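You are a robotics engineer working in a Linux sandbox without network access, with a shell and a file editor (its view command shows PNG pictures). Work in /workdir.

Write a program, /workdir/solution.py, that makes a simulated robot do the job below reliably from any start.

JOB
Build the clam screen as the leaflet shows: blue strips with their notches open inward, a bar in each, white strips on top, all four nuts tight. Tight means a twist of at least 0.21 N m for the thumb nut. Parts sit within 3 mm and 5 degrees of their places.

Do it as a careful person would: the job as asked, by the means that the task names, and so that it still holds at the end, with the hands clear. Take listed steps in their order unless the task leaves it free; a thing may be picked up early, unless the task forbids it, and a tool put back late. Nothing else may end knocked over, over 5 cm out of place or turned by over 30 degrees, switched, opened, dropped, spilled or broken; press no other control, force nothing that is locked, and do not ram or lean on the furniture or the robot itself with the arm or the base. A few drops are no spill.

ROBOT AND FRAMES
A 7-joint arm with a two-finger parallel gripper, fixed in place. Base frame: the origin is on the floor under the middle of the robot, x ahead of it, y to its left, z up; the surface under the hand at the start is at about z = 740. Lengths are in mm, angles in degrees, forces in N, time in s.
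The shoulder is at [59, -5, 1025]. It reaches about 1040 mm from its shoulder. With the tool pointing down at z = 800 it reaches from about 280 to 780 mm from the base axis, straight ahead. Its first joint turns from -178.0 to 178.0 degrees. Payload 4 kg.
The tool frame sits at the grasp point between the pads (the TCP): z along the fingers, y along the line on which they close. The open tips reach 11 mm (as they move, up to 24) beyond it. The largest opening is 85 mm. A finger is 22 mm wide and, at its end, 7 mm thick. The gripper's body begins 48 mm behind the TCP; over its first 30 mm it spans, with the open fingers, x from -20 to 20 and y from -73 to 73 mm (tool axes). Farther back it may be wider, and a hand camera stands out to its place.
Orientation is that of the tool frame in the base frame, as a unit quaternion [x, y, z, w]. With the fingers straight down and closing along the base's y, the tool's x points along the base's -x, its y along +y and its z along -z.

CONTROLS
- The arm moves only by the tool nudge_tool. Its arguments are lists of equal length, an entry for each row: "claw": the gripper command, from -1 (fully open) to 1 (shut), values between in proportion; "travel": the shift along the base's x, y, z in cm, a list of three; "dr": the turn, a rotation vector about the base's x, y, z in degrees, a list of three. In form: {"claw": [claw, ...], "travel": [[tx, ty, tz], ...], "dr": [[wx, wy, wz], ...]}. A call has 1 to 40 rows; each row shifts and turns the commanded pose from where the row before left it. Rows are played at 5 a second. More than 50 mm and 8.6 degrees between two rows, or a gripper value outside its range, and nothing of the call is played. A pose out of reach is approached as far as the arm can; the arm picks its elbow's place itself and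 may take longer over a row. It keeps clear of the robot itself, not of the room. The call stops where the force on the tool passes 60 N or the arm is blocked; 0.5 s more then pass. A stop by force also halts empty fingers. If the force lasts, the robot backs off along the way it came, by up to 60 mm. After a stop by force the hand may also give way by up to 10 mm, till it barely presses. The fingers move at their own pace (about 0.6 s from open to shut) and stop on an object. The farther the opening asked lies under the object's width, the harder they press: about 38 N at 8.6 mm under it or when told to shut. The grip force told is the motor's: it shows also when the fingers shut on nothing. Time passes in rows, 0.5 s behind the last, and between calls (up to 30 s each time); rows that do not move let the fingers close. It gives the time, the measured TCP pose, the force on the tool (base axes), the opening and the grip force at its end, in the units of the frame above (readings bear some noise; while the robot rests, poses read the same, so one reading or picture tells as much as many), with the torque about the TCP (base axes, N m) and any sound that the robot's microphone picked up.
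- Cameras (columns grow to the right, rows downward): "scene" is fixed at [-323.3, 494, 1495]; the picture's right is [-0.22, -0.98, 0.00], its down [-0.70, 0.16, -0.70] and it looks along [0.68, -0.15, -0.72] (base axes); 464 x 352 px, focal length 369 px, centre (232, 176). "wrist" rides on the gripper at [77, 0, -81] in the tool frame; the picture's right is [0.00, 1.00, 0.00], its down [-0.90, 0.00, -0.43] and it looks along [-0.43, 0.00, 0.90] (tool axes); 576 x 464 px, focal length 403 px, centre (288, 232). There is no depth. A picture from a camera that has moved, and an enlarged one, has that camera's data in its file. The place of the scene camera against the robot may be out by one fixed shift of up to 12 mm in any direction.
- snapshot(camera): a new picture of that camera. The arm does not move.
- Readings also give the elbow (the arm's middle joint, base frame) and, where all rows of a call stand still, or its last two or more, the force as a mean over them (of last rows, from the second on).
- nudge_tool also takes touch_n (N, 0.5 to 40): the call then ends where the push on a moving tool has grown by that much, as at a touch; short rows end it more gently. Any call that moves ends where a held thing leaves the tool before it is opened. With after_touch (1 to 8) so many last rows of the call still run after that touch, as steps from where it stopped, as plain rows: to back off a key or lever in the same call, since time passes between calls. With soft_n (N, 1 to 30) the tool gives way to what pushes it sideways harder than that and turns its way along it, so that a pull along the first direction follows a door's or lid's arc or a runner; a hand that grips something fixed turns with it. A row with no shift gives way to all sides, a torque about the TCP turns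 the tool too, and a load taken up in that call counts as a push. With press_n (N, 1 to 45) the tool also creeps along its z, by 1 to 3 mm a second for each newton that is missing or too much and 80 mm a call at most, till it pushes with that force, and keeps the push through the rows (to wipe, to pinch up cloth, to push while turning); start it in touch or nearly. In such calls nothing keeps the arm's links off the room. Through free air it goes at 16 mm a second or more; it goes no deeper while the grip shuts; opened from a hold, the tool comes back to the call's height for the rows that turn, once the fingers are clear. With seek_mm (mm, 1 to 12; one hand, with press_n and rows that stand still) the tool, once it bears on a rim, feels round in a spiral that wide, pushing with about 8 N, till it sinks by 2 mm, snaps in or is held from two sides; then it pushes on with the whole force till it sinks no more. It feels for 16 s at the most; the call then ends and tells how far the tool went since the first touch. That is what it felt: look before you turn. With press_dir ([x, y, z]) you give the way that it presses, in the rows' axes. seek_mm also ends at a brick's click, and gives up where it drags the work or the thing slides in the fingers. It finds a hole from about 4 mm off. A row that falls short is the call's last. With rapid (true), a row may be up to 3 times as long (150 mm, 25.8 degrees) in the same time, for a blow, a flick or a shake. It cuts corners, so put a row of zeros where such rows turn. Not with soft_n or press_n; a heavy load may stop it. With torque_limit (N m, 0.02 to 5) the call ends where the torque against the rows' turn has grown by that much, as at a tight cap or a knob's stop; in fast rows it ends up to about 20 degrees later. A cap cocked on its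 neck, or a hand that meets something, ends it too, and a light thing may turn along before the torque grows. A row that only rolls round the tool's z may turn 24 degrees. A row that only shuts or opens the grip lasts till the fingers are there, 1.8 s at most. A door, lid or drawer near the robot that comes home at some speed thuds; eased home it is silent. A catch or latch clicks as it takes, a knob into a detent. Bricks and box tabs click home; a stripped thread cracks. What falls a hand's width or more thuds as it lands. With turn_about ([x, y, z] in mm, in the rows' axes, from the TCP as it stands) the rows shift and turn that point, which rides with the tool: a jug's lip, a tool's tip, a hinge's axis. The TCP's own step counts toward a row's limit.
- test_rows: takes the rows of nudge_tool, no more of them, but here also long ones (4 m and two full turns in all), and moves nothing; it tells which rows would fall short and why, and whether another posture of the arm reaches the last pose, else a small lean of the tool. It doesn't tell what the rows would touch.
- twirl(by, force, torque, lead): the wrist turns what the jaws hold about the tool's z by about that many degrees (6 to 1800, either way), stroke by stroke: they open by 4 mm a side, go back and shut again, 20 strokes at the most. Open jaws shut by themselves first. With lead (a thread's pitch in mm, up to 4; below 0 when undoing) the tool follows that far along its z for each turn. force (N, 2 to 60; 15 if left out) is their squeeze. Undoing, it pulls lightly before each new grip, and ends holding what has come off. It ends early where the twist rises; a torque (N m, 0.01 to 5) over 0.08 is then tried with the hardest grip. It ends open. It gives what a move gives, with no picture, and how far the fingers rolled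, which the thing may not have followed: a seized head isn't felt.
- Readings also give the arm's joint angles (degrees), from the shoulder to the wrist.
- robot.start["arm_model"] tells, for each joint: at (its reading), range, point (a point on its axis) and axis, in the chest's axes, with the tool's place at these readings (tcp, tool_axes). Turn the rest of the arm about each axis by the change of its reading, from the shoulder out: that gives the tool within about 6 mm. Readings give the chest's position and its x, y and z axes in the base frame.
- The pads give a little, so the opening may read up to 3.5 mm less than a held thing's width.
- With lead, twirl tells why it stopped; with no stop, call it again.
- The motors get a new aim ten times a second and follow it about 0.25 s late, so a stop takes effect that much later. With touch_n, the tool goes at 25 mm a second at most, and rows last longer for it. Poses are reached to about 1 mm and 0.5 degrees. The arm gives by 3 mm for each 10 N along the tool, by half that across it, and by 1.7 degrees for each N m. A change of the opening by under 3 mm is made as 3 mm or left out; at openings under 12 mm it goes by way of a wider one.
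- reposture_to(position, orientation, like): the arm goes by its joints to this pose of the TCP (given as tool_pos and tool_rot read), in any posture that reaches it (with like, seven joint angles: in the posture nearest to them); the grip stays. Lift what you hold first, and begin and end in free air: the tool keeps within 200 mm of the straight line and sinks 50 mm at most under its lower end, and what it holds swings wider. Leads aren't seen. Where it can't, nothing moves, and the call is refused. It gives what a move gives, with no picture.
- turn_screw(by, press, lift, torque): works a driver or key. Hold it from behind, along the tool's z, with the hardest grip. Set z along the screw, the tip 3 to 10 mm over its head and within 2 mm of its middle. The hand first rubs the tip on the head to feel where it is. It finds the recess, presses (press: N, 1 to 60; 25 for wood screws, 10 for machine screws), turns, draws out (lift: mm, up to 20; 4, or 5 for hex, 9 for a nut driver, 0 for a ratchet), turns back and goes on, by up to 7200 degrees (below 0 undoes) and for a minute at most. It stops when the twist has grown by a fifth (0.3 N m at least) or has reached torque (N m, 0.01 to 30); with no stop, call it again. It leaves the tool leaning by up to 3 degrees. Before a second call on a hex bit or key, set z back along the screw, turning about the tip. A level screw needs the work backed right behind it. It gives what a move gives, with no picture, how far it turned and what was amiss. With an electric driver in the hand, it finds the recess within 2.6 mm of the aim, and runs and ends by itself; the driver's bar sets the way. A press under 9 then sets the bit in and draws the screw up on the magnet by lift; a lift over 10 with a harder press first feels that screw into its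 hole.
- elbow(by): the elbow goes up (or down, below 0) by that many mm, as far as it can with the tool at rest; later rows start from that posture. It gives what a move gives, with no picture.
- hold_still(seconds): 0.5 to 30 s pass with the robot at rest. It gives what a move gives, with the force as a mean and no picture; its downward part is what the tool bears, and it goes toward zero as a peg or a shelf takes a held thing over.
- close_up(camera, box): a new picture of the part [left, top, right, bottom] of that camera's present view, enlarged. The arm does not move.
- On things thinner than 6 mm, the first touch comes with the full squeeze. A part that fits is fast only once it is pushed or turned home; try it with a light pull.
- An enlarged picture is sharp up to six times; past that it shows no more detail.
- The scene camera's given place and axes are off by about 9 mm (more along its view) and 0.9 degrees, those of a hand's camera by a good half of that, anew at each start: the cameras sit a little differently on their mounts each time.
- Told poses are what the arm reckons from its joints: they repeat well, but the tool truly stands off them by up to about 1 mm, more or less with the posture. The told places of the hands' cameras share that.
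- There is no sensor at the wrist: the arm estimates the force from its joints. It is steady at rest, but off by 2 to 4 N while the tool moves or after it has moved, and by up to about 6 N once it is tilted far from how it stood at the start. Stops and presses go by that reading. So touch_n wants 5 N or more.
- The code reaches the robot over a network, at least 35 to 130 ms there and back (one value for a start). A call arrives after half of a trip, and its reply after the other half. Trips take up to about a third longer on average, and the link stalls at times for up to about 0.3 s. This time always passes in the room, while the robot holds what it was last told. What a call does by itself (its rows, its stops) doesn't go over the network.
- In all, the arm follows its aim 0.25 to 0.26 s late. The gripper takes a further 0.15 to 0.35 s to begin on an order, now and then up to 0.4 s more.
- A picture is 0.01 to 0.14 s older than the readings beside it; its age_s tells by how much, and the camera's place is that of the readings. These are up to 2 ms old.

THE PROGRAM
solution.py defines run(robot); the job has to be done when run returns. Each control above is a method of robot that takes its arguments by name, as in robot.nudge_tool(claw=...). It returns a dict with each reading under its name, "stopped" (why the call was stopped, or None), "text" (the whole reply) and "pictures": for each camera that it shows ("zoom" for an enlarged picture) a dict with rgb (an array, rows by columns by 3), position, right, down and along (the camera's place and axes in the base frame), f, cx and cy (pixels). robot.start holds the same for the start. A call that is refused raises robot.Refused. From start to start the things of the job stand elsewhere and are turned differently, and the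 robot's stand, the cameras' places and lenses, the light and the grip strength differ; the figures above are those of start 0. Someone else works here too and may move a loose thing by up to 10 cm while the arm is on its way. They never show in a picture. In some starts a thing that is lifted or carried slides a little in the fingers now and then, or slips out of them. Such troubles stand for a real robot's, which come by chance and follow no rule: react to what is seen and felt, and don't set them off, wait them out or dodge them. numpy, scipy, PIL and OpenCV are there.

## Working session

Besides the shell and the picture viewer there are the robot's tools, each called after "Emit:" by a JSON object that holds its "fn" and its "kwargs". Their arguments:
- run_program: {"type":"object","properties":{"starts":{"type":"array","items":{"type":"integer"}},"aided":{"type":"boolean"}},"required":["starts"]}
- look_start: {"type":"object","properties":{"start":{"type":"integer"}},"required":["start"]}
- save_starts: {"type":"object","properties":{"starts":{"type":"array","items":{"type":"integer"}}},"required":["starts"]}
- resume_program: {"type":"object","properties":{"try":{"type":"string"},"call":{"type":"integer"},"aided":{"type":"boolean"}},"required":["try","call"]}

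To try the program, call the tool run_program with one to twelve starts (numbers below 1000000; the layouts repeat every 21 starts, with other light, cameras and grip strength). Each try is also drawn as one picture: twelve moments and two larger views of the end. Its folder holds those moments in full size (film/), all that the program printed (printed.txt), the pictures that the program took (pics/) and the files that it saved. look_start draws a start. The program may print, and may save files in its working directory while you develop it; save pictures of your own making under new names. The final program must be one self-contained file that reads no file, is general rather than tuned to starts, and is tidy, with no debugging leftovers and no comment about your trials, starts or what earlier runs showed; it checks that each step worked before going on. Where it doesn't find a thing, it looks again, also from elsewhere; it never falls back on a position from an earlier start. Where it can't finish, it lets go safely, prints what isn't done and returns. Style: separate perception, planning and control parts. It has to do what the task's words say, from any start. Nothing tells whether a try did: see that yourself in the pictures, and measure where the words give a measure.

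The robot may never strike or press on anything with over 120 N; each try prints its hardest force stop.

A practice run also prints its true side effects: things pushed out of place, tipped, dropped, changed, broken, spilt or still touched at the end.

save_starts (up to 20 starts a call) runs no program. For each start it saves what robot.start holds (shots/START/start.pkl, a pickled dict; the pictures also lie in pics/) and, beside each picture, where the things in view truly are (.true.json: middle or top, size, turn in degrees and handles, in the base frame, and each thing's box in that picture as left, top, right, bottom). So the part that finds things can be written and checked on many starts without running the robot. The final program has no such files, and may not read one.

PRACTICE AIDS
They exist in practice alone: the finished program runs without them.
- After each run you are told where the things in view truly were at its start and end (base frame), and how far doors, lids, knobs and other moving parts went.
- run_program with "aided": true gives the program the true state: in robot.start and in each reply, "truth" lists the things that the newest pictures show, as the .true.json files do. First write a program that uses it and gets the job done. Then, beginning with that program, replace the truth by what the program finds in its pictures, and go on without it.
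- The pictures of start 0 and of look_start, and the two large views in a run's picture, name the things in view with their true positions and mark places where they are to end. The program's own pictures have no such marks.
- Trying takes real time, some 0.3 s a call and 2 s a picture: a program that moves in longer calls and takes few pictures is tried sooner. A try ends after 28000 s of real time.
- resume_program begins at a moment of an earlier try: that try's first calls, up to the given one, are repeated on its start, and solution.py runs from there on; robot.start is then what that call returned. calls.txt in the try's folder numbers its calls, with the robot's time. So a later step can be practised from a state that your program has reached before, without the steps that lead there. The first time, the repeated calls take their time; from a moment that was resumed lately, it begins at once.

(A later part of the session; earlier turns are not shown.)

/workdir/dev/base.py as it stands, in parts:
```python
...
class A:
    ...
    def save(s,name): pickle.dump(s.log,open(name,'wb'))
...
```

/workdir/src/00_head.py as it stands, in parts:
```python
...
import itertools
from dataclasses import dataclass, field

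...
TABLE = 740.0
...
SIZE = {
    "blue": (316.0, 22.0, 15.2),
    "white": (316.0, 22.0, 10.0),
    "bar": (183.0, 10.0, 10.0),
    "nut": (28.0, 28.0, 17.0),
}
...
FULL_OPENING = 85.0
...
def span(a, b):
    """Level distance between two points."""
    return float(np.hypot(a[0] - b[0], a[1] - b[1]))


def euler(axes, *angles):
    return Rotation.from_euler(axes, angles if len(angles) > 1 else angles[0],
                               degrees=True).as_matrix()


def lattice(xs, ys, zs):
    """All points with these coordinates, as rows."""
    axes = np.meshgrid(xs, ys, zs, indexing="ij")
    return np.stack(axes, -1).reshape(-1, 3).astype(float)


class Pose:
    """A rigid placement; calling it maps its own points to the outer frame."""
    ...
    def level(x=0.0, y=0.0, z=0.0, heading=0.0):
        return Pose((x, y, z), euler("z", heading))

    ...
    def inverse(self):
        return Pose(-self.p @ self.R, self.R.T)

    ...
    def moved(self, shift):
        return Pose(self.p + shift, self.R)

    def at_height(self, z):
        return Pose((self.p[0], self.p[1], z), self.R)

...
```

Emit:
{"fn": "run_program", "kwargs": {"starts": [115,116,117,118,119,120,121,122,123,124], "aided": true}}

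```text
start 115: the program ran to its end; ended at 24 s after 16 calls; force stops 0; side effects: none; picture: runs/010_start115/film.png
truly, at the start (base frame, mm): screen frame middle [389.0, 370.0, 769.0], turned -47.0 degrees; steel bar middle [83.0, 682.0, 750.0], turned -23.0 degrees; steel bar middle [109.0, 668.0, 750.0], turned -23.0 degrees; steel bar middle [137.0, 657.0, 750.0], turned -23.0 degrees; steel bar middle [166.0, 648.0, 750.0], turned -23.0 degrees; steel bar middle [194.0, 637.0, 750.0], turned -23.0 degrees; steel bar middle [220.0, 622.0, 750.0], turned -23.0 degrees; steel bar middle [247.0, 608.0, 750.0], turned -23.0 degrees; steel bar middle [275.0, 597.0, 750.0], turned -23.0 degrees; notched strip middle [499.0, 195.0, 748.0], turned 47.0 degrees; clamp strip middle [572.0, 97.0, 745.0], turned 38.0 degrees; notched strip middle [509.0, 133.0, 748.0], turned 47.0 degrees; clamp strip middle [725.0, 31.0, 745.0], turned 57.0 degrees; thumb nut middle [212.0, 329.0, 748.0], turned -146.0 degrees; thumb nut middle [151.0, 440.0, 748.0], turned 177.0 degrees; thumb nut middle [349.0, 206.0, 748.0], turned 77.0 degrees
truly, at the end (base frame, mm): screen frame middle [389.0, 370.0, 769.0], turned -47.0 degrees; steel bar middle [83.0, 682.0, 750.0], turned -23.0 degrees; steel bar middle [109.0, 668.0, 750.0], turned -23.0 degrees; steel bar middle [137.0, 657.0, 750.0], turned -23.0 degrees; steel bar middle [166.0, 648.0, 750.0], turned -23.0 degrees; steel bar middle [194.0, 637.0, 750.0], turned -23.0 degrees; steel bar middle [220.0, 622.0, 750.0], turned -23.0 degrees; steel bar middle [247.0, 608.0, 750.0], turned -23.0 degrees; steel bar middle [275.0, 597.0, 750.0], turned -23.0 degrees; notched strip middle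 [499.0, 195.0, 748.0], turned 47.0 degrees; clamp strip middle [572.0, 97.0, 745.0], turned 38.0 degrees; notched strip middle [509.0, 133.0, 748.0], turned 47.0 degrees; clamp strip middle [725.0, 31.0, 745.0], turned 57.0 degrees; thumb nut middle [212.0, 329.0, 748.0], turned -146.0 degrees; thumb nut middle [151.0, 440.0, 748.0], turned 177.0 degrees; thumb nut middle [349.0, 206.0, 748.0], turned 77.0 degrees

start 116: the program ran to its end; ended at 24 s after 16 calls; force stops 0; side effects: none; picture: runs/010_start116/film.png
truly, at the start (base frame, mm): screen frame middle [412.0, 419.0, 769.0], turned -41.0 degrees; steel bar middle [124.0, 764.0, 750.0], turned -42.0 degrees; steel bar middle [144.0, 742.0, 750.0], turned -42.0 degrees; steel bar middle [167.0, 722.0, 750.0], turned -42.0 degrees; steel bar middle [192.0, 705.0, 750.0], turned -42.0 degrees; steel bar middle [214.0, 685.0, 750.0], turned -42.0 degrees; steel bar middle [234.0, 663.0, 750.0], turned -42.0 degrees; steel bar middle [255.0, 641.0, 750.0], turned -42.0 degrees; steel bar middle [278.0, 622.0, 750.0], turned -42.0 degrees; notched strip middle [574.0, 271.0, 748.0], turned 45.0 degrees; clamp strip middle [662.0, 152.0, 745.0], turned 46.0 degrees; notched strip middle [572.0, 183.0, 748.0], turned 50.0 degrees; clamp strip middle [733.0, 85.0, 745.0], turned 45.0 degrees; thumb nut middle [117.0, 564.0, 748.0], turned 89.0 degrees; thumb nut middle [234.0, 378.0, 748.0], turned 150.0 degrees; thumb nut middle [366.0, 227.0, 748.0], turned -167.0 degrees
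truly, at the end (base frame, mm): screen frame middle [412.0, 419.0, 769.0], turned -41.0 degrees; steel bar middle [124.0, 764.0, 750.0], turned -42.0 degrees; steel bar middle [144.0, 742.0, 750.0], turned -42.0 degrees; steel bar middle [167.0, 722.0, 750.0], turned -42.0 degrees; steel bar middle [192.0, 705.0, 750.0], turned -42.0 degrees; steel bar middle [214.0, 685.0, 750.0], turned -42.0 degrees; steel bar middle [234.0, 663.0, 750.0], turned -42.0 degrees; steel bar middle [255.0, 641.0, 750.0], turned -42.0 degrees; steel bar middle [278.0, 622.0, 750.0], turned -42.0 degrees; notched strip middle [574.0, 271.0, 748.0], turned 45.0 degrees; clamp strip middle [662.0, 152.0, 745.0], turned 46.0 degrees; notched strip middle [572.0, 183.0, 748.0], turned 50.0 degrees; clamp strip middle [733.0, 85.0, 745.0], turned 45.0 degrees; thumb nut middle [117.0, 564.0, 748.0], turned 89.0 degrees; thumb nut middle [234.0, 378.0, 748.0], turned 150.0 degrees; thumb nut middle [366.0, 227.0, 748.0], turned -167.0 degrees

start 117: the program ran to its end; ended at 25 s after 16 calls; force stops 0; side effects: none; picture: runs/010_start117/film.png
truly, at the start (base frame, mm): screen frame middle [426.0, 282.0, 769.0], turned -40.0 degrees; steel bar middle [147.0, 625.0, 750.0], turned -77.0 degrees; steel bar middle [151.0, 595.0, 750.0], turned -77.0 degrees; steel bar middle [159.0, 566.0, 750.0], turned -77.0 degrees; steel bar middle [169.0, 538.0, 750.0], turned -77.0 degrees; steel bar middle [177.0, 509.0, 750.0], turned -77.0 degrees; steel bar middle [181.0, 479.0, 750.0], turned -77.0 degrees; steel bar middle [186.0, 449.0, 750.0], turned -77.0 degrees; steel bar middle [194.0, 421.0, 750.0], turned -77.0 degrees; notched strip middle [657.0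, 171.0, 748.0], turned 46.0 degrees; clamp strip middle [684.0, 73.0, 745.0], turned -126.0 degrees; notched strip middle [778.0, -79.0, 748.0], turned 51.0 degrees; clamp strip middle [713.0, 9.0, 745.0], turned 46.0 degrees; thumb nut middle [183.0, 274.0, 748.0], turned 11.0 degrees; thumb nut middle [515.0, 39.0, 748.0], turned 166.0 degrees; thumb nut middle [263.0, 202.0, 748.0], turned 149.0 degrees
truly, at the end (base frame, mm): screen frame middle [426.0, 282.0, 769.0], turned -40.0 degrees; steel bar middle [147.0, 625.0, 750.0], turned -77.0 degrees; steel bar middle [151.0, 595.0, 750.0], turned -77.0 degrees; steel bar middle [159.0, 566.0, 750.0], turned -77.0 degrees; steel bar middle [169.0, 538.0, 750.0], turned -77.0 degrees; steel bar middle [177.0, 509.0, 750.0], turned -77.0 degrees; steel bar middle [181.0, 479.0, 750.0], turned -77.0 degrees; steel bar middle [186.0, 449.0, 750.0], turned -77.0 degrees; steel bar middle [194.0, 421.0, 750.0], turned -77.0 degrees; notched strip middle [657.0, 171.0, 748.0], turned 46.0 degrees; clamp strip middle [684.0, 73.0, 745.0], turned -126.0 degrees; notched strip middle [778.0, -79.0, 748.0], turned 51.0 degrees; clamp strip middle [713.0, 9.0, 745.0], turned 46.0 degrees; thumb nut middle [183.0, 274.0, 748.0], turned 11.0 degrees; thumb nut middle [515.0, 39.0, 748.0], turned 166.0 degrees; thumb nut middle [263.0, 202.0, 748.0], turned 149.0 degrees

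start 118: the program ran to its end; ended at 27 s after 16 calls; force stops 0; side effects: none; picture: runs/010_start118/film.png
truly, at the start (base frame, mm): screen frame middle [523.0, 55.0, 769.0], turned -90.0 degrees; steel bar middle [522.0, 502.0, 750.0], turned -79.0 degrees; steel bar middle [525.0, 472.0, 750.0], turned -79.0 degrees; steel bar middle [532.0, 443.0, 750.0], turned -79.0 degrees; steel bar middle [541.0, 414.0, 750.0], turned -79.0 degrees; steel bar middle [547.0, 385.0, 750.0], turned -79.0 degrees; steel bar middle [550.0, 355.0, 750.0], turned -79.0 degrees; steel bar middle [553.0, 325.0, 750.0], turned -79.0 degrees; steel bar middle [560.0, 296.0, 750.0], turned -79.0 degrees; notched strip middle [420.0, -174.0, 748.0], turned 12.0 degrees; clamp strip middle [434.0, -297.0, 745.0], turned 1.0 degrees; notched strip middle [472.0, -380.0, 748.0], turned -168.0 degrees; clamp strip middle [533.0, -473.0, 745.0], turned -177.0 degrees; thumb nut middle [325.0, 192.0, 748.0], turned -56.0 degrees; thumb nut middle [389.0, 183.0, 748.0], turned 68.0 degrees; thumb nut middle [304.0, 369.0, 748.0], turned -50.0 degrees
truly, at the end (base frame, mm): screen frame middle [523.0, 55.0, 769.0], turned -90.0 degrees; steel bar middle [522.0, 502.0, 750.0], turned -79.0 degrees; steel bar middle [525.0, 472.0, 750.0], turned -79.0 degrees; steel bar middle [532.0, 443.0, 750.0], turned -79.0 degrees; steel bar middle [541.0, 414.0, 750.0], turned -79.0 degrees; steel bar middle [547.0, 385.0, 750.0], turned -79.0 degrees; steel bar middle [550.0, 355.0, 750.0], turned -79.0 degrees; steel bar middle [553.0, 325.0, 750.0], turned -79.0 degrees; steel bar middle [560.0, 296.0, 750.0], turned -79.0 degrees; notched strip middle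 [420.0, -174.0, 748.0], turned 12.0 degrees; clamp strip middle [434.0, -297.0, 745.0], turned 1.0 degrees; notched strip middle [472.0, -380.0, 748.0], turned -168.0 degrees; clamp strip middle [533.0, -473.0, 745.0], turned -177.0 degrees; thumb nut middle [325.0, 192.0, 748.0], turned -56.0 degrees; thumb nut middle [389.0, 183.0, 748.0], turned 68.0 degrees; thumb nut middle [304.0, 369.0, 748.0], turned -50.0 degrees

start 119: the program ran to its end; ended at 25 s after 16 calls; force stops 0; side effects: none; picture: runs/010_start119/film.png
truly, at the start (base frame, mm): screen frame middle [298.0, 434.0, 769.0], turned -45.0 degrees; steel bar middle [6.0, 731.0, 750.0], turned -36.0 degrees; steel bar middle [29.0, 711.0, 750.0], turned -36.0 degrees; steel bar middle [54.0, 694.0, 750.0], turned -36.0 degrees; steel bar middle [80.0, 679.0, 750.0], turned -36.0 degrees; steel bar middle [105.0, 662.0, 750.0], turned -36.0 degrees; steel bar middle [127.0, 642.0, 750.0], turned -36.0 degrees; steel bar middle [150.0, 622.0, 750.0], turned -36.0 degrees; steel bar middle [175.0, 606.0, 750.0], turned -36.0 degrees; notched strip middle [475.0, 256.0, 748.0], turned 51.0 degrees; clamp strip middle [587.0, 186.0, 745.0], turned 42.0 degrees; notched strip middle [515.0, 183.0, 748.0], turned 45.0 degrees; clamp strip middle [763.0, 142.0, 745.0], turned -113.0 degrees; thumb nut middle [-7.0, 570.0, 748.0], turned 137.0 degrees; thumb nut middle [219.0, 312.0, 748.0], turned -162.0 degrees; thumb nut middle [240.0, 257.0, 748.0], turned -15.0 degrees
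truly, at the end (base frame, mm): screen frame middle [298.0, 434.0, 769.0], turned -45.0 degrees; steel bar middle [6.0, 731.0, 750.0], turned -36.0 degrees; steel bar middle [29.0, 711.0, 750.0], turned -36.0 degrees; steel bar middle [54.0, 694.0, 750.0], turned -36.0 degrees; steel bar middle [80.0, 679.0, 750.0], turned -36.0 degrees; steel bar middle [105.0, 662.0, 750.0], turned -36.0 degrees; steel bar middle [127.0, 642.0, 750.0], turned -36.0 degrees; steel bar middle [150.0, 622.0, 750.0], turned -36.0 degrees; steel bar middle [175.0, 606.0, 750.0], turned -36.0 degrees; notched strip middle [475.0, 256.0, 748.0], turned 51.0 degrees; clamp strip middle [587.0, 186.0, 745.0], turned 42.0 degrees; notched strip middle [515.0, 183.0, 748.0], turned 45.0 degrees; clamp strip middle [763.0, 142.0, 745.0], turned -113.0 degrees; thumb nut middle [-7.0, 570.0, 748.0], turned 137.0 degrees; thumb nut middle [86.0, 441.0, 748.0], turned -61.0 degrees; thumb nut middle [219.0, 312.0, 748.0], turned -162.0 degrees

start 120: the program ran to its end; ended at 24 s after 16 calls; force stops 0; side effects: none; picture: runs/010_start120/film.png
truly, at the start (base frame, mm): screen frame middle [452.0, 359.0, 769.0], turned -46.0 degrees; steel bar middle [235.0, 764.0, 750.0], turned -50.0 degrees; steel bar middle [252.0, 739.0, 750.0], turned -50.0 degrees; steel bar middle [272.0, 716.0, 750.0], turned -50.0 degrees; steel bar middle [294.0, 696.0, 750.0], turned -50.0 degrees; steel bar middle [313.0, 673.0, 750.0], turned -50.0 degrees; steel bar middle [330.0, 648.0, 750.0], turned -50.0 degrees; steel bar middle [347.0, 623.0, 750.0], turned -50.0 degrees; steel bar middle [368.0, 601.0, 750.0], turned -50.0 degrees; notched strip middle [614.0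, 212.0, 748.0], turned 43.0 degrees; clamp strip middle [641.0, 99.0, 745.0], turned 47.0 degrees; notched strip middle [624.0, 154.0, 748.0], turned 43.0 degrees; clamp strip middle [751.0, 44.0, 745.0], turned -157.0 degrees; thumb nut middle [284.0, 330.0, 748.0], turned 95.0 degrees; thumb nut middle [242.0, 458.0, 748.0], turned 173.0 degrees; thumb nut middle [219.0, 355.0, 748.0], turned -56.0 degrees
truly, at the end (base frame, mm): screen frame middle [452.0, 359.0, 769.0], turned -46.0 degrees; steel bar middle [235.0, 764.0, 750.0], turned -50.0 degrees; steel bar middle [252.0, 739.0, 750.0], turned -50.0 degrees; steel bar middle [272.0, 716.0, 750.0], turned -50.0 degrees; steel bar middle [294.0, 696.0, 750.0], turned -50.0 degrees; steel bar middle [313.0, 673.0, 750.0], turned -50.0 degrees; steel bar middle [330.0, 648.0, 750.0], turned -50.0 degrees; steel bar middle [347.0, 623.0, 750.0], turned -50.0 degrees; steel bar middle [368.0, 601.0, 750.0], turned -50.0 degrees; notched strip middle [614.0, 212.0, 748.0], turned 43.0 degrees; clamp strip middle [641.0, 99.0, 745.0], turned 47.0 degrees; notched strip middle [624.0, 154.0, 748.0], turned 43.0 degrees; clamp strip middle [751.0, 44.0, 745.0], turned -157.0 degrees; thumb nut middle [284.0, 330.0, 748.0], turned 95.0 degrees; thumb nut middle [242.0, 458.0, 748.0], turned 173.0 degrees; thumb nut middle [219.0, 355.0, 748.0], turned -56.0 degrees

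start 121: the program ran to its end; ended at 27 s after 16 calls; force stops 0; side effects: none; picture: runs/010_start121/film.png
truly, at the start (base frame, mm): screen frame middle [380.0, 414.0, 769.0], turned -44.0 degrees; steel bar middle [62.0, 738.0, 750.0], turned -50.0 degrees; steel bar middle [79.0, 713.0, 750.0], turned -50.0 degrees; steel bar middle [100.0, 691.0, 750.0], turned -50.0 degrees; steel bar middle [122.0, 670.0, 750.0], turned -50.0 degrees; steel bar middle [142.0, 648.0, 750.0], turned -50.0 degrees; steel bar middle [159.0, 623.0, 750.0], turned -50.0 degrees; steel bar middle [176.0, 599.0, 750.0], turned -50.0 degrees; steel bar middle [197.0, 577.0, 750.0], turned -50.0 degrees; notched strip middle [475.0, 223.0, 748.0], turned 46.0 degrees; clamp strip middle [617.0, 207.0, 745.0], turned 44.0 degrees; notched strip middle [536.0, 189.0, 748.0], turned 44.0 degrees; clamp strip middle [651.0, 48.0, 745.0], turned 75.0 degrees; thumb nut middle [192.0, 361.0, 748.0], turned -97.0 degrees; thumb nut middle [243.0, 298.0, 748.0], turned -42.0 degrees; thumb nut middle [41.0, 442.0, 748.0], turned -120.0 degrees
truly, at the end (base frame, mm): screen frame middle [380.0, 414.0, 769.0], turned -44.0 degrees; steel bar middle [62.0, 738.0, 750.0], turned -50.0 degrees; steel bar middle [79.0, 713.0, 750.0], turned -50.0 degrees; steel bar middle [100.0, 691.0, 750.0], turned -50.0 degrees; steel bar middle [122.0, 670.0, 750.0], turned -50.0 degrees; steel bar middle [142.0, 648.0, 750.0], turned -50.0 degrees; steel bar middle [159.0, 623.0, 750.0], turned -50.0 degrees; steel bar middle [176.0, 599.0, 750.0], turned -50.0 degrees; steel bar middle [197.0, 577.0, 750.0], turned -50.0 degrees; notched strip middle [475.0,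 223.0, 748.0], turned 46.0 degrees; clamp strip middle [617.0, 207.0, 745.0], turned 44.0 degrees; notched strip middle [536.0, 189.0, 748.0], turned 44.0 degrees; clamp strip middle [651.0, 48.0, 745.0], turned 75.0 degrees; thumb nut middle [192.0, 361.0, 748.0], turned -97.0 degrees; thumb nut middle [243.0, 298.0, 748.0], turned -42.0 degrees; thumb nut middle [41.0, 442.0, 748.0], turned -120.0 degrees

start 122: the program ran to its end; ended at 25 s after 16 calls; force stops 0; side effects: none; picture: runs/010_start122/film.png
truly, at the start (base frame, mm): screen frame middle [540.0, 457.0, 769.0], turned -33.0 degrees; steel bar middle [193.0, 728.0, 750.0], turned -33.0 degrees; steel bar middle [216.0, 709.0, 750.0], turned -33.0 degrees; steel bar middle [242.0, 693.0, 750.0], turned -33.0 degrees; steel bar middle [269.0, 680.0, 750.0], turned -33.0 degrees; steel bar middle [294.0, 664.0, 750.0], turned -33.0 degrees; steel bar middle [318.0, 645.0, 750.0], turned -33.0 degrees; steel bar middle [342.0, 626.0, 750.0], turned -33.0 degrees; steel bar middle [368.0, 611.0, 750.0], turned -33.0 degrees; notched strip middle [640.0, 249.0, 748.0], turned 47.0 degrees; clamp strip middle [745.0, 181.0, 745.0], turned 45.0 degrees; notched strip middle [696.0, 217.0, 748.0], turned 51.0 degrees; clamp strip middle [805.0, 58.0, 745.0], turned -163.0 degrees; thumb nut middle [249.0, 511.0, 748.0], turned 52.0 degrees; thumb nut middle [333.0, 372.0, 748.0], turned 10.0 degrees; thumb nut middle [188.0, 533.0, 748.0], turned 21.0 degrees
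truly, at the end (base frame, mm): screen frame middle [540.0, 457.0, 769.0], turned -33.0 degrees; steel bar middle [193.0, 728.0, 750.0], turned -33.0 degrees; steel bar middle [216.0, 709.0, 750.0], turned -33.0 degrees; steel bar middle [242.0, 693.0, 750.0], turned -33.0 degrees; steel bar middle [269.0, 680.0, 750.0], turned -33.0 degrees; steel bar middle [294.0, 664.0, 750.0], turned -33.0 degrees; steel bar middle [318.0, 645.0, 750.0], turned -33.0 degrees; steel bar middle [342.0, 626.0, 750.0], turned -33.0 degrees; steel bar middle [368.0, 611.0, 750.0], turned -33.0 degrees; notched strip middle [640.0, 249.0, 748.0], turned 47.0 degrees; clamp strip middle [745.0, 181.0, 745.0], turned 45.0 degrees; notched strip middle [696.0, 217.0, 748.0], turned 51.0 degrees; clamp strip middle [805.0, 58.0, 745.0], turned -163.0 degrees; thumb nut middle [249.0, 511.0, 748.0], turned 52.0 degrees; thumb nut middle [333.0, 372.0, 748.0], turned 10.0 degrees; thumb nut middle [188.0, 533.0, 748.0], turned 21.0 degrees

start 123: the program crashed; ended at 0 s after 1 calls; force stops 0; side effects: none; picture: runs/010_start123/film.png
truly, at the start (base frame, mm): screen frame middle [492.0, 95.0, 769.0], turned -94.0 degrees; steel bar middle [654.0, 516.0, 750.0], turned -103.0 degrees; steel bar middle [645.0, 487.0, 750.0], turned -103.0 degrees; steel bar middle [639.0, 457.0, 750.0], turned -103.0 degrees; steel bar middle [636.0, 427.0, 750.0], turned -103.0 degrees; steel bar middle [630.0, 398.0, 750.0], turned -103.0 degrees; steel bar middle [621.0, 369.0, 750.0], turned -103.0 degrees; steel bar middle [612.0, 341.0, 750.0], turned -103.0 degrees; steel bar middle [607.0, 311.0, 750.0], turned -103.0 degrees; notched strip middle [471.0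, -124.0, 748.0], turned 2.0 degrees; clamp strip middle [585.0, -276.0, 745.0], turned -6.0 degrees; notched strip middle [554.0, -176.0, 748.0], turned 2.0 degrees; clamp strip middle [653.0, -390.0, 745.0], turned -158.0 degrees; thumb nut middle [453.0, 346.0, 748.0], turned -13.0 degrees; thumb nut middle [337.0, 101.0, 748.0], turned -58.0 degrees; thumb nut middle [313.0, 157.0, 748.0], turned -127.0 degrees
truly, at the end (base frame, mm): screen frame middle [492.0, 95.0, 769.0], turned -94.0 degrees; steel bar middle [654.0, 516.0, 750.0], turned -103.0 degrees; steel bar middle [645.0, 487.0, 750.0], turned -103.0 degrees; steel bar middle [639.0, 457.0, 750.0], turned -103.0 degrees; steel bar middle [636.0, 427.0, 750.0], turned -103.0 degrees; steel bar middle [630.0, 398.0, 750.0], turned -103.0 degrees; steel bar middle [621.0, 369.0, 750.0], turned -103.0 degrees; steel bar middle [612.0, 341.0, 750.0], turned -103.0 degrees; steel bar middle [607.0, 311.0, 750.0], turned -103.0 degrees; notched strip middle [471.0, -124.0, 748.0], turned 2.0 degrees; clamp strip middle [585.0, -276.0, 745.0], turned -6.0 degrees; notched strip middle [554.0, -176.0, 748.0], turned 2.0 degrees; clamp strip middle [653.0, -390.0, 745.0], turned -158.0 degrees; thumb nut middle [453.0, 346.0, 748.0], turned -13.0 degrees; thumb nut middle [337.0, 101.0, 748.0], turned -58.0 degrees; thumb nut middle [313.0, 157.0, 748.0], turned -127.0 degrees
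Traceback (most recent call last):
  File "solution.py", line 148, in run
    o=robot.nudge_tool(**rows(P))
Refused: row 1 steps farther than a row can; nothing moved

start 124: the program ran to its end; ended at 26 s after 16 calls; force stops 0; side effects: none; picture: runs/010_start124/film.png
truly, at the start (base frame, mm): screen frame middle [374.0, 489.0, 769.0], turned -135.0 degrees; steel bar middle [94.0, 765.0, 750.0], turned -34.0 degrees; steel bar middle [118.0, 746.0, 750.0], turned -34.0 degrees; steel bar middle [143.0, 730.0, 750.0], turned -34.0 degrees; steel bar middle [170.0, 716.0, 750.0], turned -34.0 degrees; steel bar middle [195.0, 699.0, 750.0], turned -34.0 degrees; steel bar middle [218.0, 680.0, 750.0], turned -34.0 degrees; steel bar middle [241.0, 661.0, 750.0], turned -34.0 degrees; steel bar middle [267.0, 645.0, 750.0], turned -34.0 degrees; notched strip middle [547.0, 215.0, 748.0], turned 45.0 degrees; clamp strip middle [628.0, 156.0, 745.0], turned 40.0 degrees; notched strip middle [591.0, 194.0, 748.0], turned 44.0 degrees; clamp strip middle [763.0, 93.0, 745.0], turned 11.0 degrees; thumb nut middle [493.0, 312.0, 748.0], turned 141.0 degrees; thumb nut middle [309.0, 231.0, 748.0], turned 70.0 degrees; thumb nut middle [435.0, 182.0, 748.0], turned 75.0 degrees
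truly, at the end (base frame, mm): screen frame middle [374.0, 489.0, 769.0], turned -135.0 degrees; steel bar middle [94.0, 765.0, 750.0], turned -34.0 degrees; steel bar middle [118.0, 746.0, 750.0], turned -34.0 degrees; steel bar middle [143.0, 730.0, 750.0], turned -34.0 degrees; steel bar middle [170.0, 716.0, 750.0], turned -34.0 degrees; steel bar middle [195.0, 699.0, 750.0], turned -34.0 degrees; steel bar middle [218.0, 680.0, 750.0], turned -34.0 degrees; steel bar middle [241.0, 661.0, 750.0], turned -34.0 degrees; steel bar middle [267.0, 645.0, 750.0], turned -34.0 degrees; notched strip middle [547.0, 215.0, 748.0], turned 45.0 degrees; clamp strip middle [628.0, 156.0, 745.0], turned 40.0 degrees; notched strip middle [591.0, 194.0, 748.0], turned 44.0 degrees; clamp strip middle [763.0, 93.0, 745.0], turned 11.0 degrees; thumb nut middle [493.0, 312.0, 748.0], turned 141.0 degrees; thumb nut middle [309.0, 231.0, 748.0], turned 70.0 degrees; thumb nut middle [435.0, 182.0, 748.0], turned 75.0 degrees
```

```bash
cd /workdir && python3 - <<'E'
import pickle,glob,numpy as np
from PIL import Image,ImageDraw
fs=sorted(glob.glob('runs/0[01][09]_start1*/survey.pkl'))
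W=Image.new('RGB',(5*403,4*325))
for k,f in enumerate(fs):
    L=pickle.load(open(f,'rb')); im=Image.fromarray(L[2]['pic']['rgb']).resize((403,325),Image.LANCZOS); ImageDraw.Draw(im).text((3,3),f[5:17],fill=(255,255,0)); W.paste(im,(403*(k%5),325*(k//5)))
W.save('/tmp/m1.png'); print(len(fs)); print(L[2]['truth'] if L[2]['truth'] is None else L[2]['truth'][:2]); print(L[2]['o'].keys())
E
```

```text
19
[{'name': 'screen frame', 'centre': [374.0, 489.0, 769.0], 'size': [332.0, 200.0, 58.0], 'yaw': -135.0, 'tilt': 0, 'foot_top_z': [740.0, 797.0]}, {'name': 'steel bar', 'centre': [94.0, 765.0, 750.0], 'size': [10.0, 183.0, 10.0], 'yaw': -34.0, 'tilt': 0, 'foot_top_z': [745.0, 755.0]}]
dict_keys(['stopped', 'text', 'time', 'tool_pos', 'tool_rot', 'wrist_force', 'wrist_torque', 'width', 'grasp_force', 'joint angles', 'elbow', "joints allow a turn about the tool's z of", 'chest position', 'chest axes', 'truth'])
```

View /tmp/m1.png

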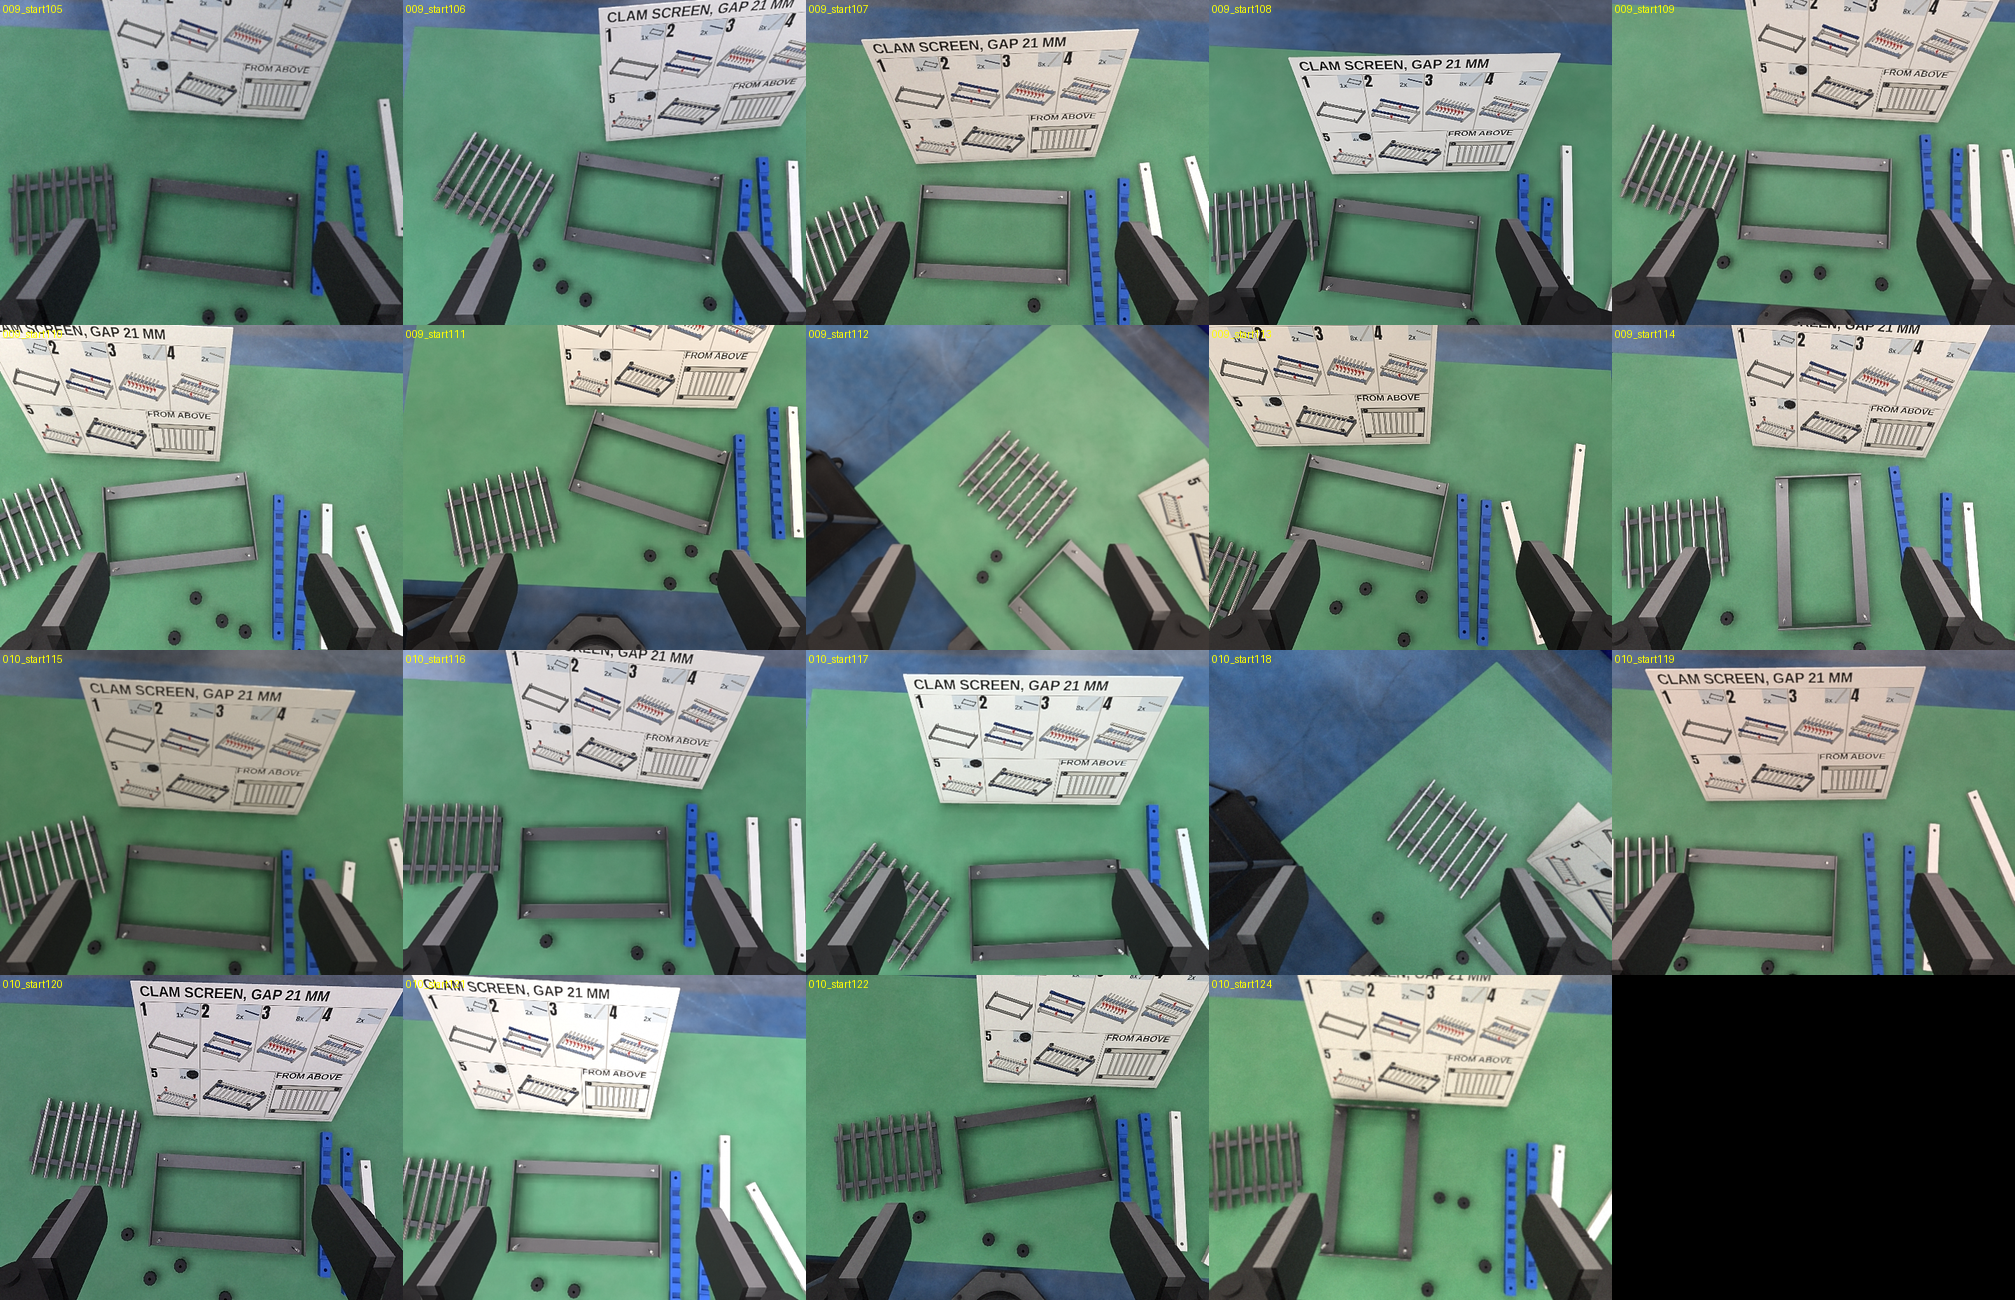

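```bash
cd /workdir && cat > src/10_view.py <<'E'
# ---------------------------------------------------------------- perception

def fingertip(opening):
    """How far the fingers reach beyond the TCP."""
    return float(np.interp(opening, (0, 30, 55, FULL_OPENING), (23, 22, 18, 10)))


def ramp(value, low, high):
    return np.clip((value - low) / (high - low), 0, 1)


class View:
    """A wrist picture, the hand's pose when it was taken, and what hides the table in it."""

    def __init__(self, picture, eye, opening):
        self.rgb = picture["rgb"].astype(np.float32)
        self.focal = picture["f"]
        self.middle = np.array([picture["cx"], picture["cy"]]) - 0.5
        self.told = Pose(picture["position"], Rotation.from_matrix(
            np.c_[picture["right"], picture["down"], picture["along"]]).as_matrix())
        self.eye = eye
        self.clear = np.zeros(self.rgb.shape[:2], np.uint8)
        self.clear[3:-3, 3:-3] = 1
        self._hide_fingers(opening)

    @property
    def tool(self):
        return self.told.moved(-self.eye.offset) @ self.eye.nominal.inverse

    @property
    def camera(self):
        return self.tool @ self.eye.mount

    def project(self, points, camera=None):
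        local = (camera or self.camera).inverse(points)
        return self.middle + self.focal * local[..., :2] / np.maximum(local[..., 2:], 5.0)

    def cast(self, pixels, z):
        """Where the rays of these pixels meet the level z, at most 1.2 m from the camera."""
        flat = (np.asarray(pixels, float) - self.middle) / self.focal
        camera = self.camera
        rays = np.concatenate([flat, np.ones_like(flat[..., :1])], -1) @ camera.R.T
        return camera.p + rays * np.minimum((camera.p[2] - z) / np.maximum(-rays[..., 2:], 1e-3), 1200)

    def hide(self, points):
        hull = cv2.convexHull(self.project(points).round().astype(np.int32))
        cv2.fillConvexPoly(self.clear, hull, 0)

    def _hide_fingers(self, opening):
        slack, tip, inner = self.eye.slack, fingertip(opening), opening / 2
        for side in (-1, 1):
            joints = ((11, inner + 8, tip), (11, inner + 22, tip - 22), (20, inner + 45, tip - 62))
            self.hide(self.tool(np.vstack([
                lattice((-x - slack, x + slack), (side * (inner - slack), side * (y + slack)), z + slack)
                for x, y, z in joints])))

    def read(self, image, pixels):
        """Values of an image at pixels, and whether these show the scene."""
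        pixels = np.asarray(pixels, np.float32)
        grid = pixels if pixels.ndim == 3 else pixels.reshape(1, -1, 2)
        values = cv2.remap(image, grid, None, cv2.INTER_LINEAR, borderMode=cv2.BORDER_REPLICATE)
        seen = cv2.remap(self.clear, grid, None, cv2.INTER_NEAREST) > 0
        shape = pixels.shape[:-1]
        return values.reshape(shape + image.shape[2:]), seen.reshape(shape)

    @cached_property
    def table_colour(self):
        pixels = self.rgb[::4, ::4].reshape(-1, 3)
        green = pixels[:, 1] > 1.15 * np.maximum(pixels[:, 0], pixels[:, 2]) + 4
        if green.mean() > 0.03:
            self.eye.table_colour = np.percentile(pixels[green], 60, axis=0)
        return self.eye.table_colour

    @cached_property
    def tones(self):
        """Contrast images, about 1 on the named colour and 0 on its usual background."""
        red, green, blue = cv2.split(cv2.GaussianBlur(self.rgb, (0, 0), 0.7))
        table = self.table_colour
        greenness = (green - (red + blue) / 2) / (table[1] - (table[0] + table[2]) / 2)
        light = (red + green + blue + 30) / (table.sum() + 30)
        return {
            "green": greenness,
            "steel": -greenness,
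            "blue": (blue - (red + green) / 2) / (0.8 * table[1]),
            "white": (red - table[0]) / (0.8 * table[1]),
            "light": light,
        }

    @cached_property
    def classes(self):
        """How far each pixel belongs to each of CLASSES."""
        tones = self.tones
        light = tones["light"]
        green = ramp(tones["green"] / light, 0.15, 0.8)
        blue = ramp(tones["blue"] / light, 0.3, 0.65)
        grey = (1 - green) * (1 - blue)
        white = grey * ramp(light, 1.05, 1.35)
        dark = grey * ramp(light, 0.95, 0.7)
        return cv2.merge([green, blue, grey, white, dark])


CLASSES = ("green", "blue", "grey", "white", "dark")


@dataclass
class Template:
    """How a thing looks from above: patches (colour mix, x0, x1, y0, y1) on a level."""
    level: float
    period: float
    patches: list
    enough: float = 0.7


def mirrored(mix, x0, x1, y0, y1):
    """A patch and its mirror images in both axes."""
    boxes = {(min(sx * x0, sx * x1), max(sx * x0, sx * x1), min(sy * y0, sy * y1), max(sy * y0, sy * y1))
             for sx in (-1, 1) for sy in (-1, 1)}
    return [(mix, *box) for box in sorted(boxes)]


def ground(*others):
    """The table, or less surely these other colours."""
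    return {"green": 1.0, **dict.fromkeys(others, 0.6)}


def strip_template(kind, level, *others):
    own, around = {kind: 1.0}, ground(*others)
    return Template(level, 180, mirrored(own, 0, 136, -9, 9) + mirrored(own, 148, 157, -9, 9)
                    + mirrored(around, 0, 150, 12, 19) + mirrored(around, 159, 168, -9, 9))


GREY, SOLID = {"grey": 1.0}, {"grey": 1.0, "blue": 1.0}
TEMPLATES = {
    "blue": strip_template("blue", 11, "grey"),
    "white": strip_template("white", 8, "blue", "dark"),
    "bar": Template(12, 180, mirrored(GREY, 0, 45, -3, 3) + mirrored(GREY, 72, 90, -3, 3)
                    + mirrored(ground("blue"), 70, 92, 5, 13) + mirrored(ground("blue"), 93, 103, -4, 4)),
    "nut": Template(12, 0, mirrored({"dark": 1.0}, 0, 10, 0, 10) + mirrored(ground("blue", "white"), 16, 23, -6, 6)
                    + mirrored(ground("blue", "white"), -6, 6, 16, 23)),
    "frame": Template(20, 180, mirrored(SOLID, 0, 150, 72, 98) + mirrored(SOLID, 150, 163, 72, 98)
                      + mirrored({"green": 1.0}, 0, 150, 55, 68) + mirrored(ground("white"), 0, 150, 102, 112)
                      + mirrored(ground("white", "blue"), 169, 180, -95, 95)),
    "leaflet": Template(0, 360, [({"white": 1.0}, 2, 14, y, y + 105) for y in range(-210, 210, 105)]
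                        + [(GREY, 14, 80, -200, 200), (ground("dark"), -12, -2, -200, 200),
                           (ground(), -6, 8, 220, 240), (ground(), -6, 8, -240, -220)], 0.6),
}


def likeness(fits):
    """One score from the fits of all patches; the worst of them counts extra."""
    return 0.6 * np.mean(fits, 0) + 0.4 * np.min(fits, 0)


class Chart:
    """Finds things in a view by laying templates over it, seen from above."""

    CELL = 2.0
    UNSEEN = 0.3

    def __init__(self, view):
        self.view = view

    def colours(self, points):
        """The colour classes at these places, and whether they are in sight."""
        return self.view.read(self.view.classes, self.view.project(points))

    def _fits(self, points, mixes):
        classes, seen = self.colours(points)
        weights = np.array([[mix.get(name, 0.0) for name in CLASSES] for mix in mixes], np.float32)
        return np.where(seen[..., None], np.minimum(classes @ weights.T, 1), np.float32(self.UNSEEN))

    def find(self, kind, near=None, within=150.0, lift=0.0):
        """(score, pose) of each thing of this kind, best first; lift is its height off the table."""
        template = TEMPLATES[kind]
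        z = TABLE + template.level + lift
        if near is None:
            rows, columns = self.view.clear.shape
            outline = self.view.cast(lattice((0, columns), (0, rows), 0)[:, :2], z)
            near = outline.mean(0)
            within = min(600.0, max(span(corner, near) for corner in outline) * 0.8)
        found = []
        for pose in self._peaks(template, near, within, z):
            if all(not self._same(kind, pose, other) for _, other in found):
                score, pose = self.polish(kind, pose.at_height(TABLE + lift))
                if score > template.enough and all(not self._same(kind, pose, other) for _, other in found):
                    found.append((score, pose))
        return sorted(found, key=lambda item: -item[0])

    @staticmethod
    def _same(kind, a, b):
        x, y, _ = np.abs(b.inverse(a.p))
        return (x < SIZE[kind][0] / 2 + 8 and y < SIZE[kind][1] / 2 + 10) if kind in SIZE else x + y < 200

    def _peaks(self, template, middle, within, z):
        mixes = [patch[0] for patch in template.patches]
        distinct = [mix for k, mix in enumerate(mixes) if mix not in mixes[:k]]
        boxes = np.rint(np.array([patch[1:] for patch in template.patches]) / self.CELL).astype(int)
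        rim, half = np.abs(boxes).max() + 1, int(within / self.CELL)
        steps = np.arange(-half - rim, half + rim + 1) * self.CELL
        size, count = len(steps), 2 * half + 1
        chart = self._fits(lattice(middle[0] + steps, middle[1] + steps, z).reshape(size, size, 3), distinct)
        layers = [np.ascontiguousarray(chart[..., k]) for k in range(len(distinct))]
        peaks = []
        for heading in np.arange(0, max(template.period, 1), 3.0):
            turn = cv2.getRotationMatrix2D(((size - 1) / 2,) * 2, -heading, 1.0)
            sums = [cv2.integral(cv2.warpAffine(layer, turn, (size, size)), sdepth=cv2.CV_32F) for layer in layers]
            fits = []
            for mix, (x0, x1, y0, y1) in zip(mixes, boxes + rim):
                s = sums[distinct.index(mix)]
                strips = s[x1:x1 + count] - s[x0:x0 + count]
                fits.append((strips[:, y1:y1 + count] - strips[:, y0:y0 + count]) / np.float32((x1 - x0) * (y1 - y0)))
            score = likeness(fits)
            best = (score > template.enough - 0.08) & (score >= cv2.dilate(score, np.ones((9, 9), np.uint8)))
            axes = Pose.level(middle[0], middle[1], z, heading)
            for i, j in np.argwhere(best):
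                peaks.append((score[i, j], axes @ Pose(np.r_[(np.array([i, j]) - half - 0.5) * self.CELL, 0])))
        return [pose for _, pose in sorted(peaks, key=lambda peak: -peak[0])[:80]]

    def polish(self, kind, pose):
        """The best fit of the template close to this pose, and its score."""
        template = TEMPLATES[kind]
        samples = [lattice(np.linspace(x0, x1, int(min((x1 - x0) / 1.5, 16)) + 2),
                           np.linspace(y0, y1, int(min((y1 - y0) / 1.5, 16)) + 2), template.level)
                   for _, x0, x1, y0, y1 in template.patches]
        owner = np.repeat(np.arange(len(samples)), [len(s) for s in samples])
        points, mixes = np.vstack(samples), [patch[0] for patch in template.patches]

        def fits(at):
            values = self._fits(at(points), mixes)[np.arange(len(owner)), owner]
            return np.bincount(owner, values) / np.bincount(owner)

        moves = [(1, 0, 0), (0, 1, 0), (0, 0, 0.5)][:3 if template.period else 2]
        best = fits(pose).mean()
        for scale in (2.0, 2.0, 1.0, 1.0, 0.5, 0.25):
            for (x, y, turn), way in itertools.product(moves, (scale, -scale)):
                trial = pose @ Pose.level(x * way, y * way, 0, turn * way)
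                value = fits(trial).mean()
                if value > best:
                    best, pose = value, trial
        return float(likeness(fits(pose))), pose


E
sed -i 's/^from dataclasses import dataclass, field/from dataclasses import dataclass, field\nfrom functools import cached_property/' src/00_head.py
cat > dev/lib.py <<'E'
import glob,pickle,sys,time,numpy as np
np.set_printoptions(suppress=True,linewidth=200,precision=2)
exec(''.join(open(f).read() for f in sorted(glob.glob('/workdir/src/*.py'))))
from PIL import Image,ImageDraw
class FakeEye:
    def __init__(s):
        s.nominal=Pose((77,0,-80.9),euler('xyz',-25.5,0,90)); s.mount=s.nominal; s.offset=np.zeros(3); s.slack=10; s.table_colour=np.array([95,150,100.])
KIND={'screen frame':'frame','steel bar':'bar','notched strip':'blue','clamp strip':'white','thumb nut':'nut'}
def truths(L):
    T=[]
    for l in L:
        for t in (l.get('truth') or l['o'].get('truth') or []):
            k=KIND.get(t['name']); c=np.array(t['centre'])
            if k and not any(k==a and span(c,b)<5 for a,b,_ in T): T.append((k,c,t['yaw']+(90 if k=='bar' else 0)))
    return T
def outline(view,kind,pose,im,col):
    if kind=='leaflet': P=[(0,-212,0),(0,212,0),(157,212,267),(157,-212,267)]
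    else:
        a,b,h=(332,200,20) if kind=='frame' else SIZE[kind]; P=[(-a/2,-b/2,h),(a/2,-b/2,h),(a/2,b/2,h),(-a/2,b/2,h)]
    cv2.polylines(im,[(view.project(pose(P))*16).astype(np.int32)],True,col,1,cv2.LINE_AA,4)
E
cat > dev/t_chart.py <<'E'
exec(open('/workdir/dev/lib.py').read())
fs=sorted(glob.glob('runs/0[01][09]_start1*/survey.pkl'))
sel=[int(a) for a in sys.argv[1:]]
for f in fs:
    st=int(f.split('start')[1][:3])
    if st not in sel: continue
    L=pickle.load(open(f,'rb')); T=truths(L); eye=FakeEye(); ims=[]
    for i,l in enumerate(L[1:]):
        v=View(l['pic'],eye,85); c=Chart(v); im=l['pic']['rgb'].copy(); im[v.clear==0]//=2; t0=time.time(); out=[]
        for kind in TEMPLATES:
            F=c.find(kind)
            for s,p in F:
                outline(v,kind,p,im,(255,0,0)); cv2.putText(im,f'{kind[:2]}{s*100:.0f}',tuple(v.project(p.p).astype(int)),0,.35,(255,255,0))
            out.append(f'{kind}{len(F)}')
        print(st,i,out,round(time.time()-t0,1)); ims.append(im)
    Image.fromarray(np.vstack([np.hstack(ims[:4]),np.hstack(ims[4:])])).save(f'/tmp/c{st}.png')
E
python3 dev/t_chart.py 105 124
```

```text
105 0 ['blue0', 'white0', 'bar8', 'nut8', 'frame0', 'leaflet0'] 3.7
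105 1 ['blue0', 'white0', 'bar0', 'nut2', 'frame0', 'leaflet3'] 3.6
105 2 ['blue2', 'white1', 'bar0', 'nut1', 'frame0', 'leaflet0'] 4.1
105 3 ['blue0', 'white1', 'bar0', 'nut0', 'frame0', 'leaflet0'] 3.6
105 4 ['blue2', 'white0', 'bar0', 'nut1', 'frame0', 'leaflet0'] 2.7
105 5 ['blue1', 'white0', 'bar0', 'nut3', 'frame1', 'leaflet0'] 2.8
105 6 ['blue0', 'white0', 'bar8', 'nut3', 'frame0', 'leaflet0'] 2.9
105 7 ['blue0', 'white0', 'bar7', 'nut1', 'frame0', 'leaflet0'] 2.9
124 0 ['blue0', 'white0', 'bar8', 'nut7', 'frame0', 'leaflet0'] 3.8
124 1 ['blue0', 'white0', 'bar0', 'nut3', 'frame0', 'leaflet2'] 3.7
124 2 ['blue2', 'white2', 'bar0', 'nut1', 'frame0', 'leaflet1'] 3.6
124 3 ['blue0', 'white0', 'bar0', 'nut0', 'frame0', 'leaflet0'] 3.4
124 4 ['blue2', 'white1', 'bar0', 'nut1', 'frame0', 'leaflet0'] 2.7
124 5 ['blue2', 'white0', 'bar0', 'nut4', 'frame0', 'leaflet0'] 2.7
124 6 ['blue0', 'white0', 'bar0', 'nut9', 'frame1', 'leaflet0'] 2.8
124 7 ['blue0', 'white0', 'bar3', 'nut0', 'frame0', 'leaflet0'] 2.7
```

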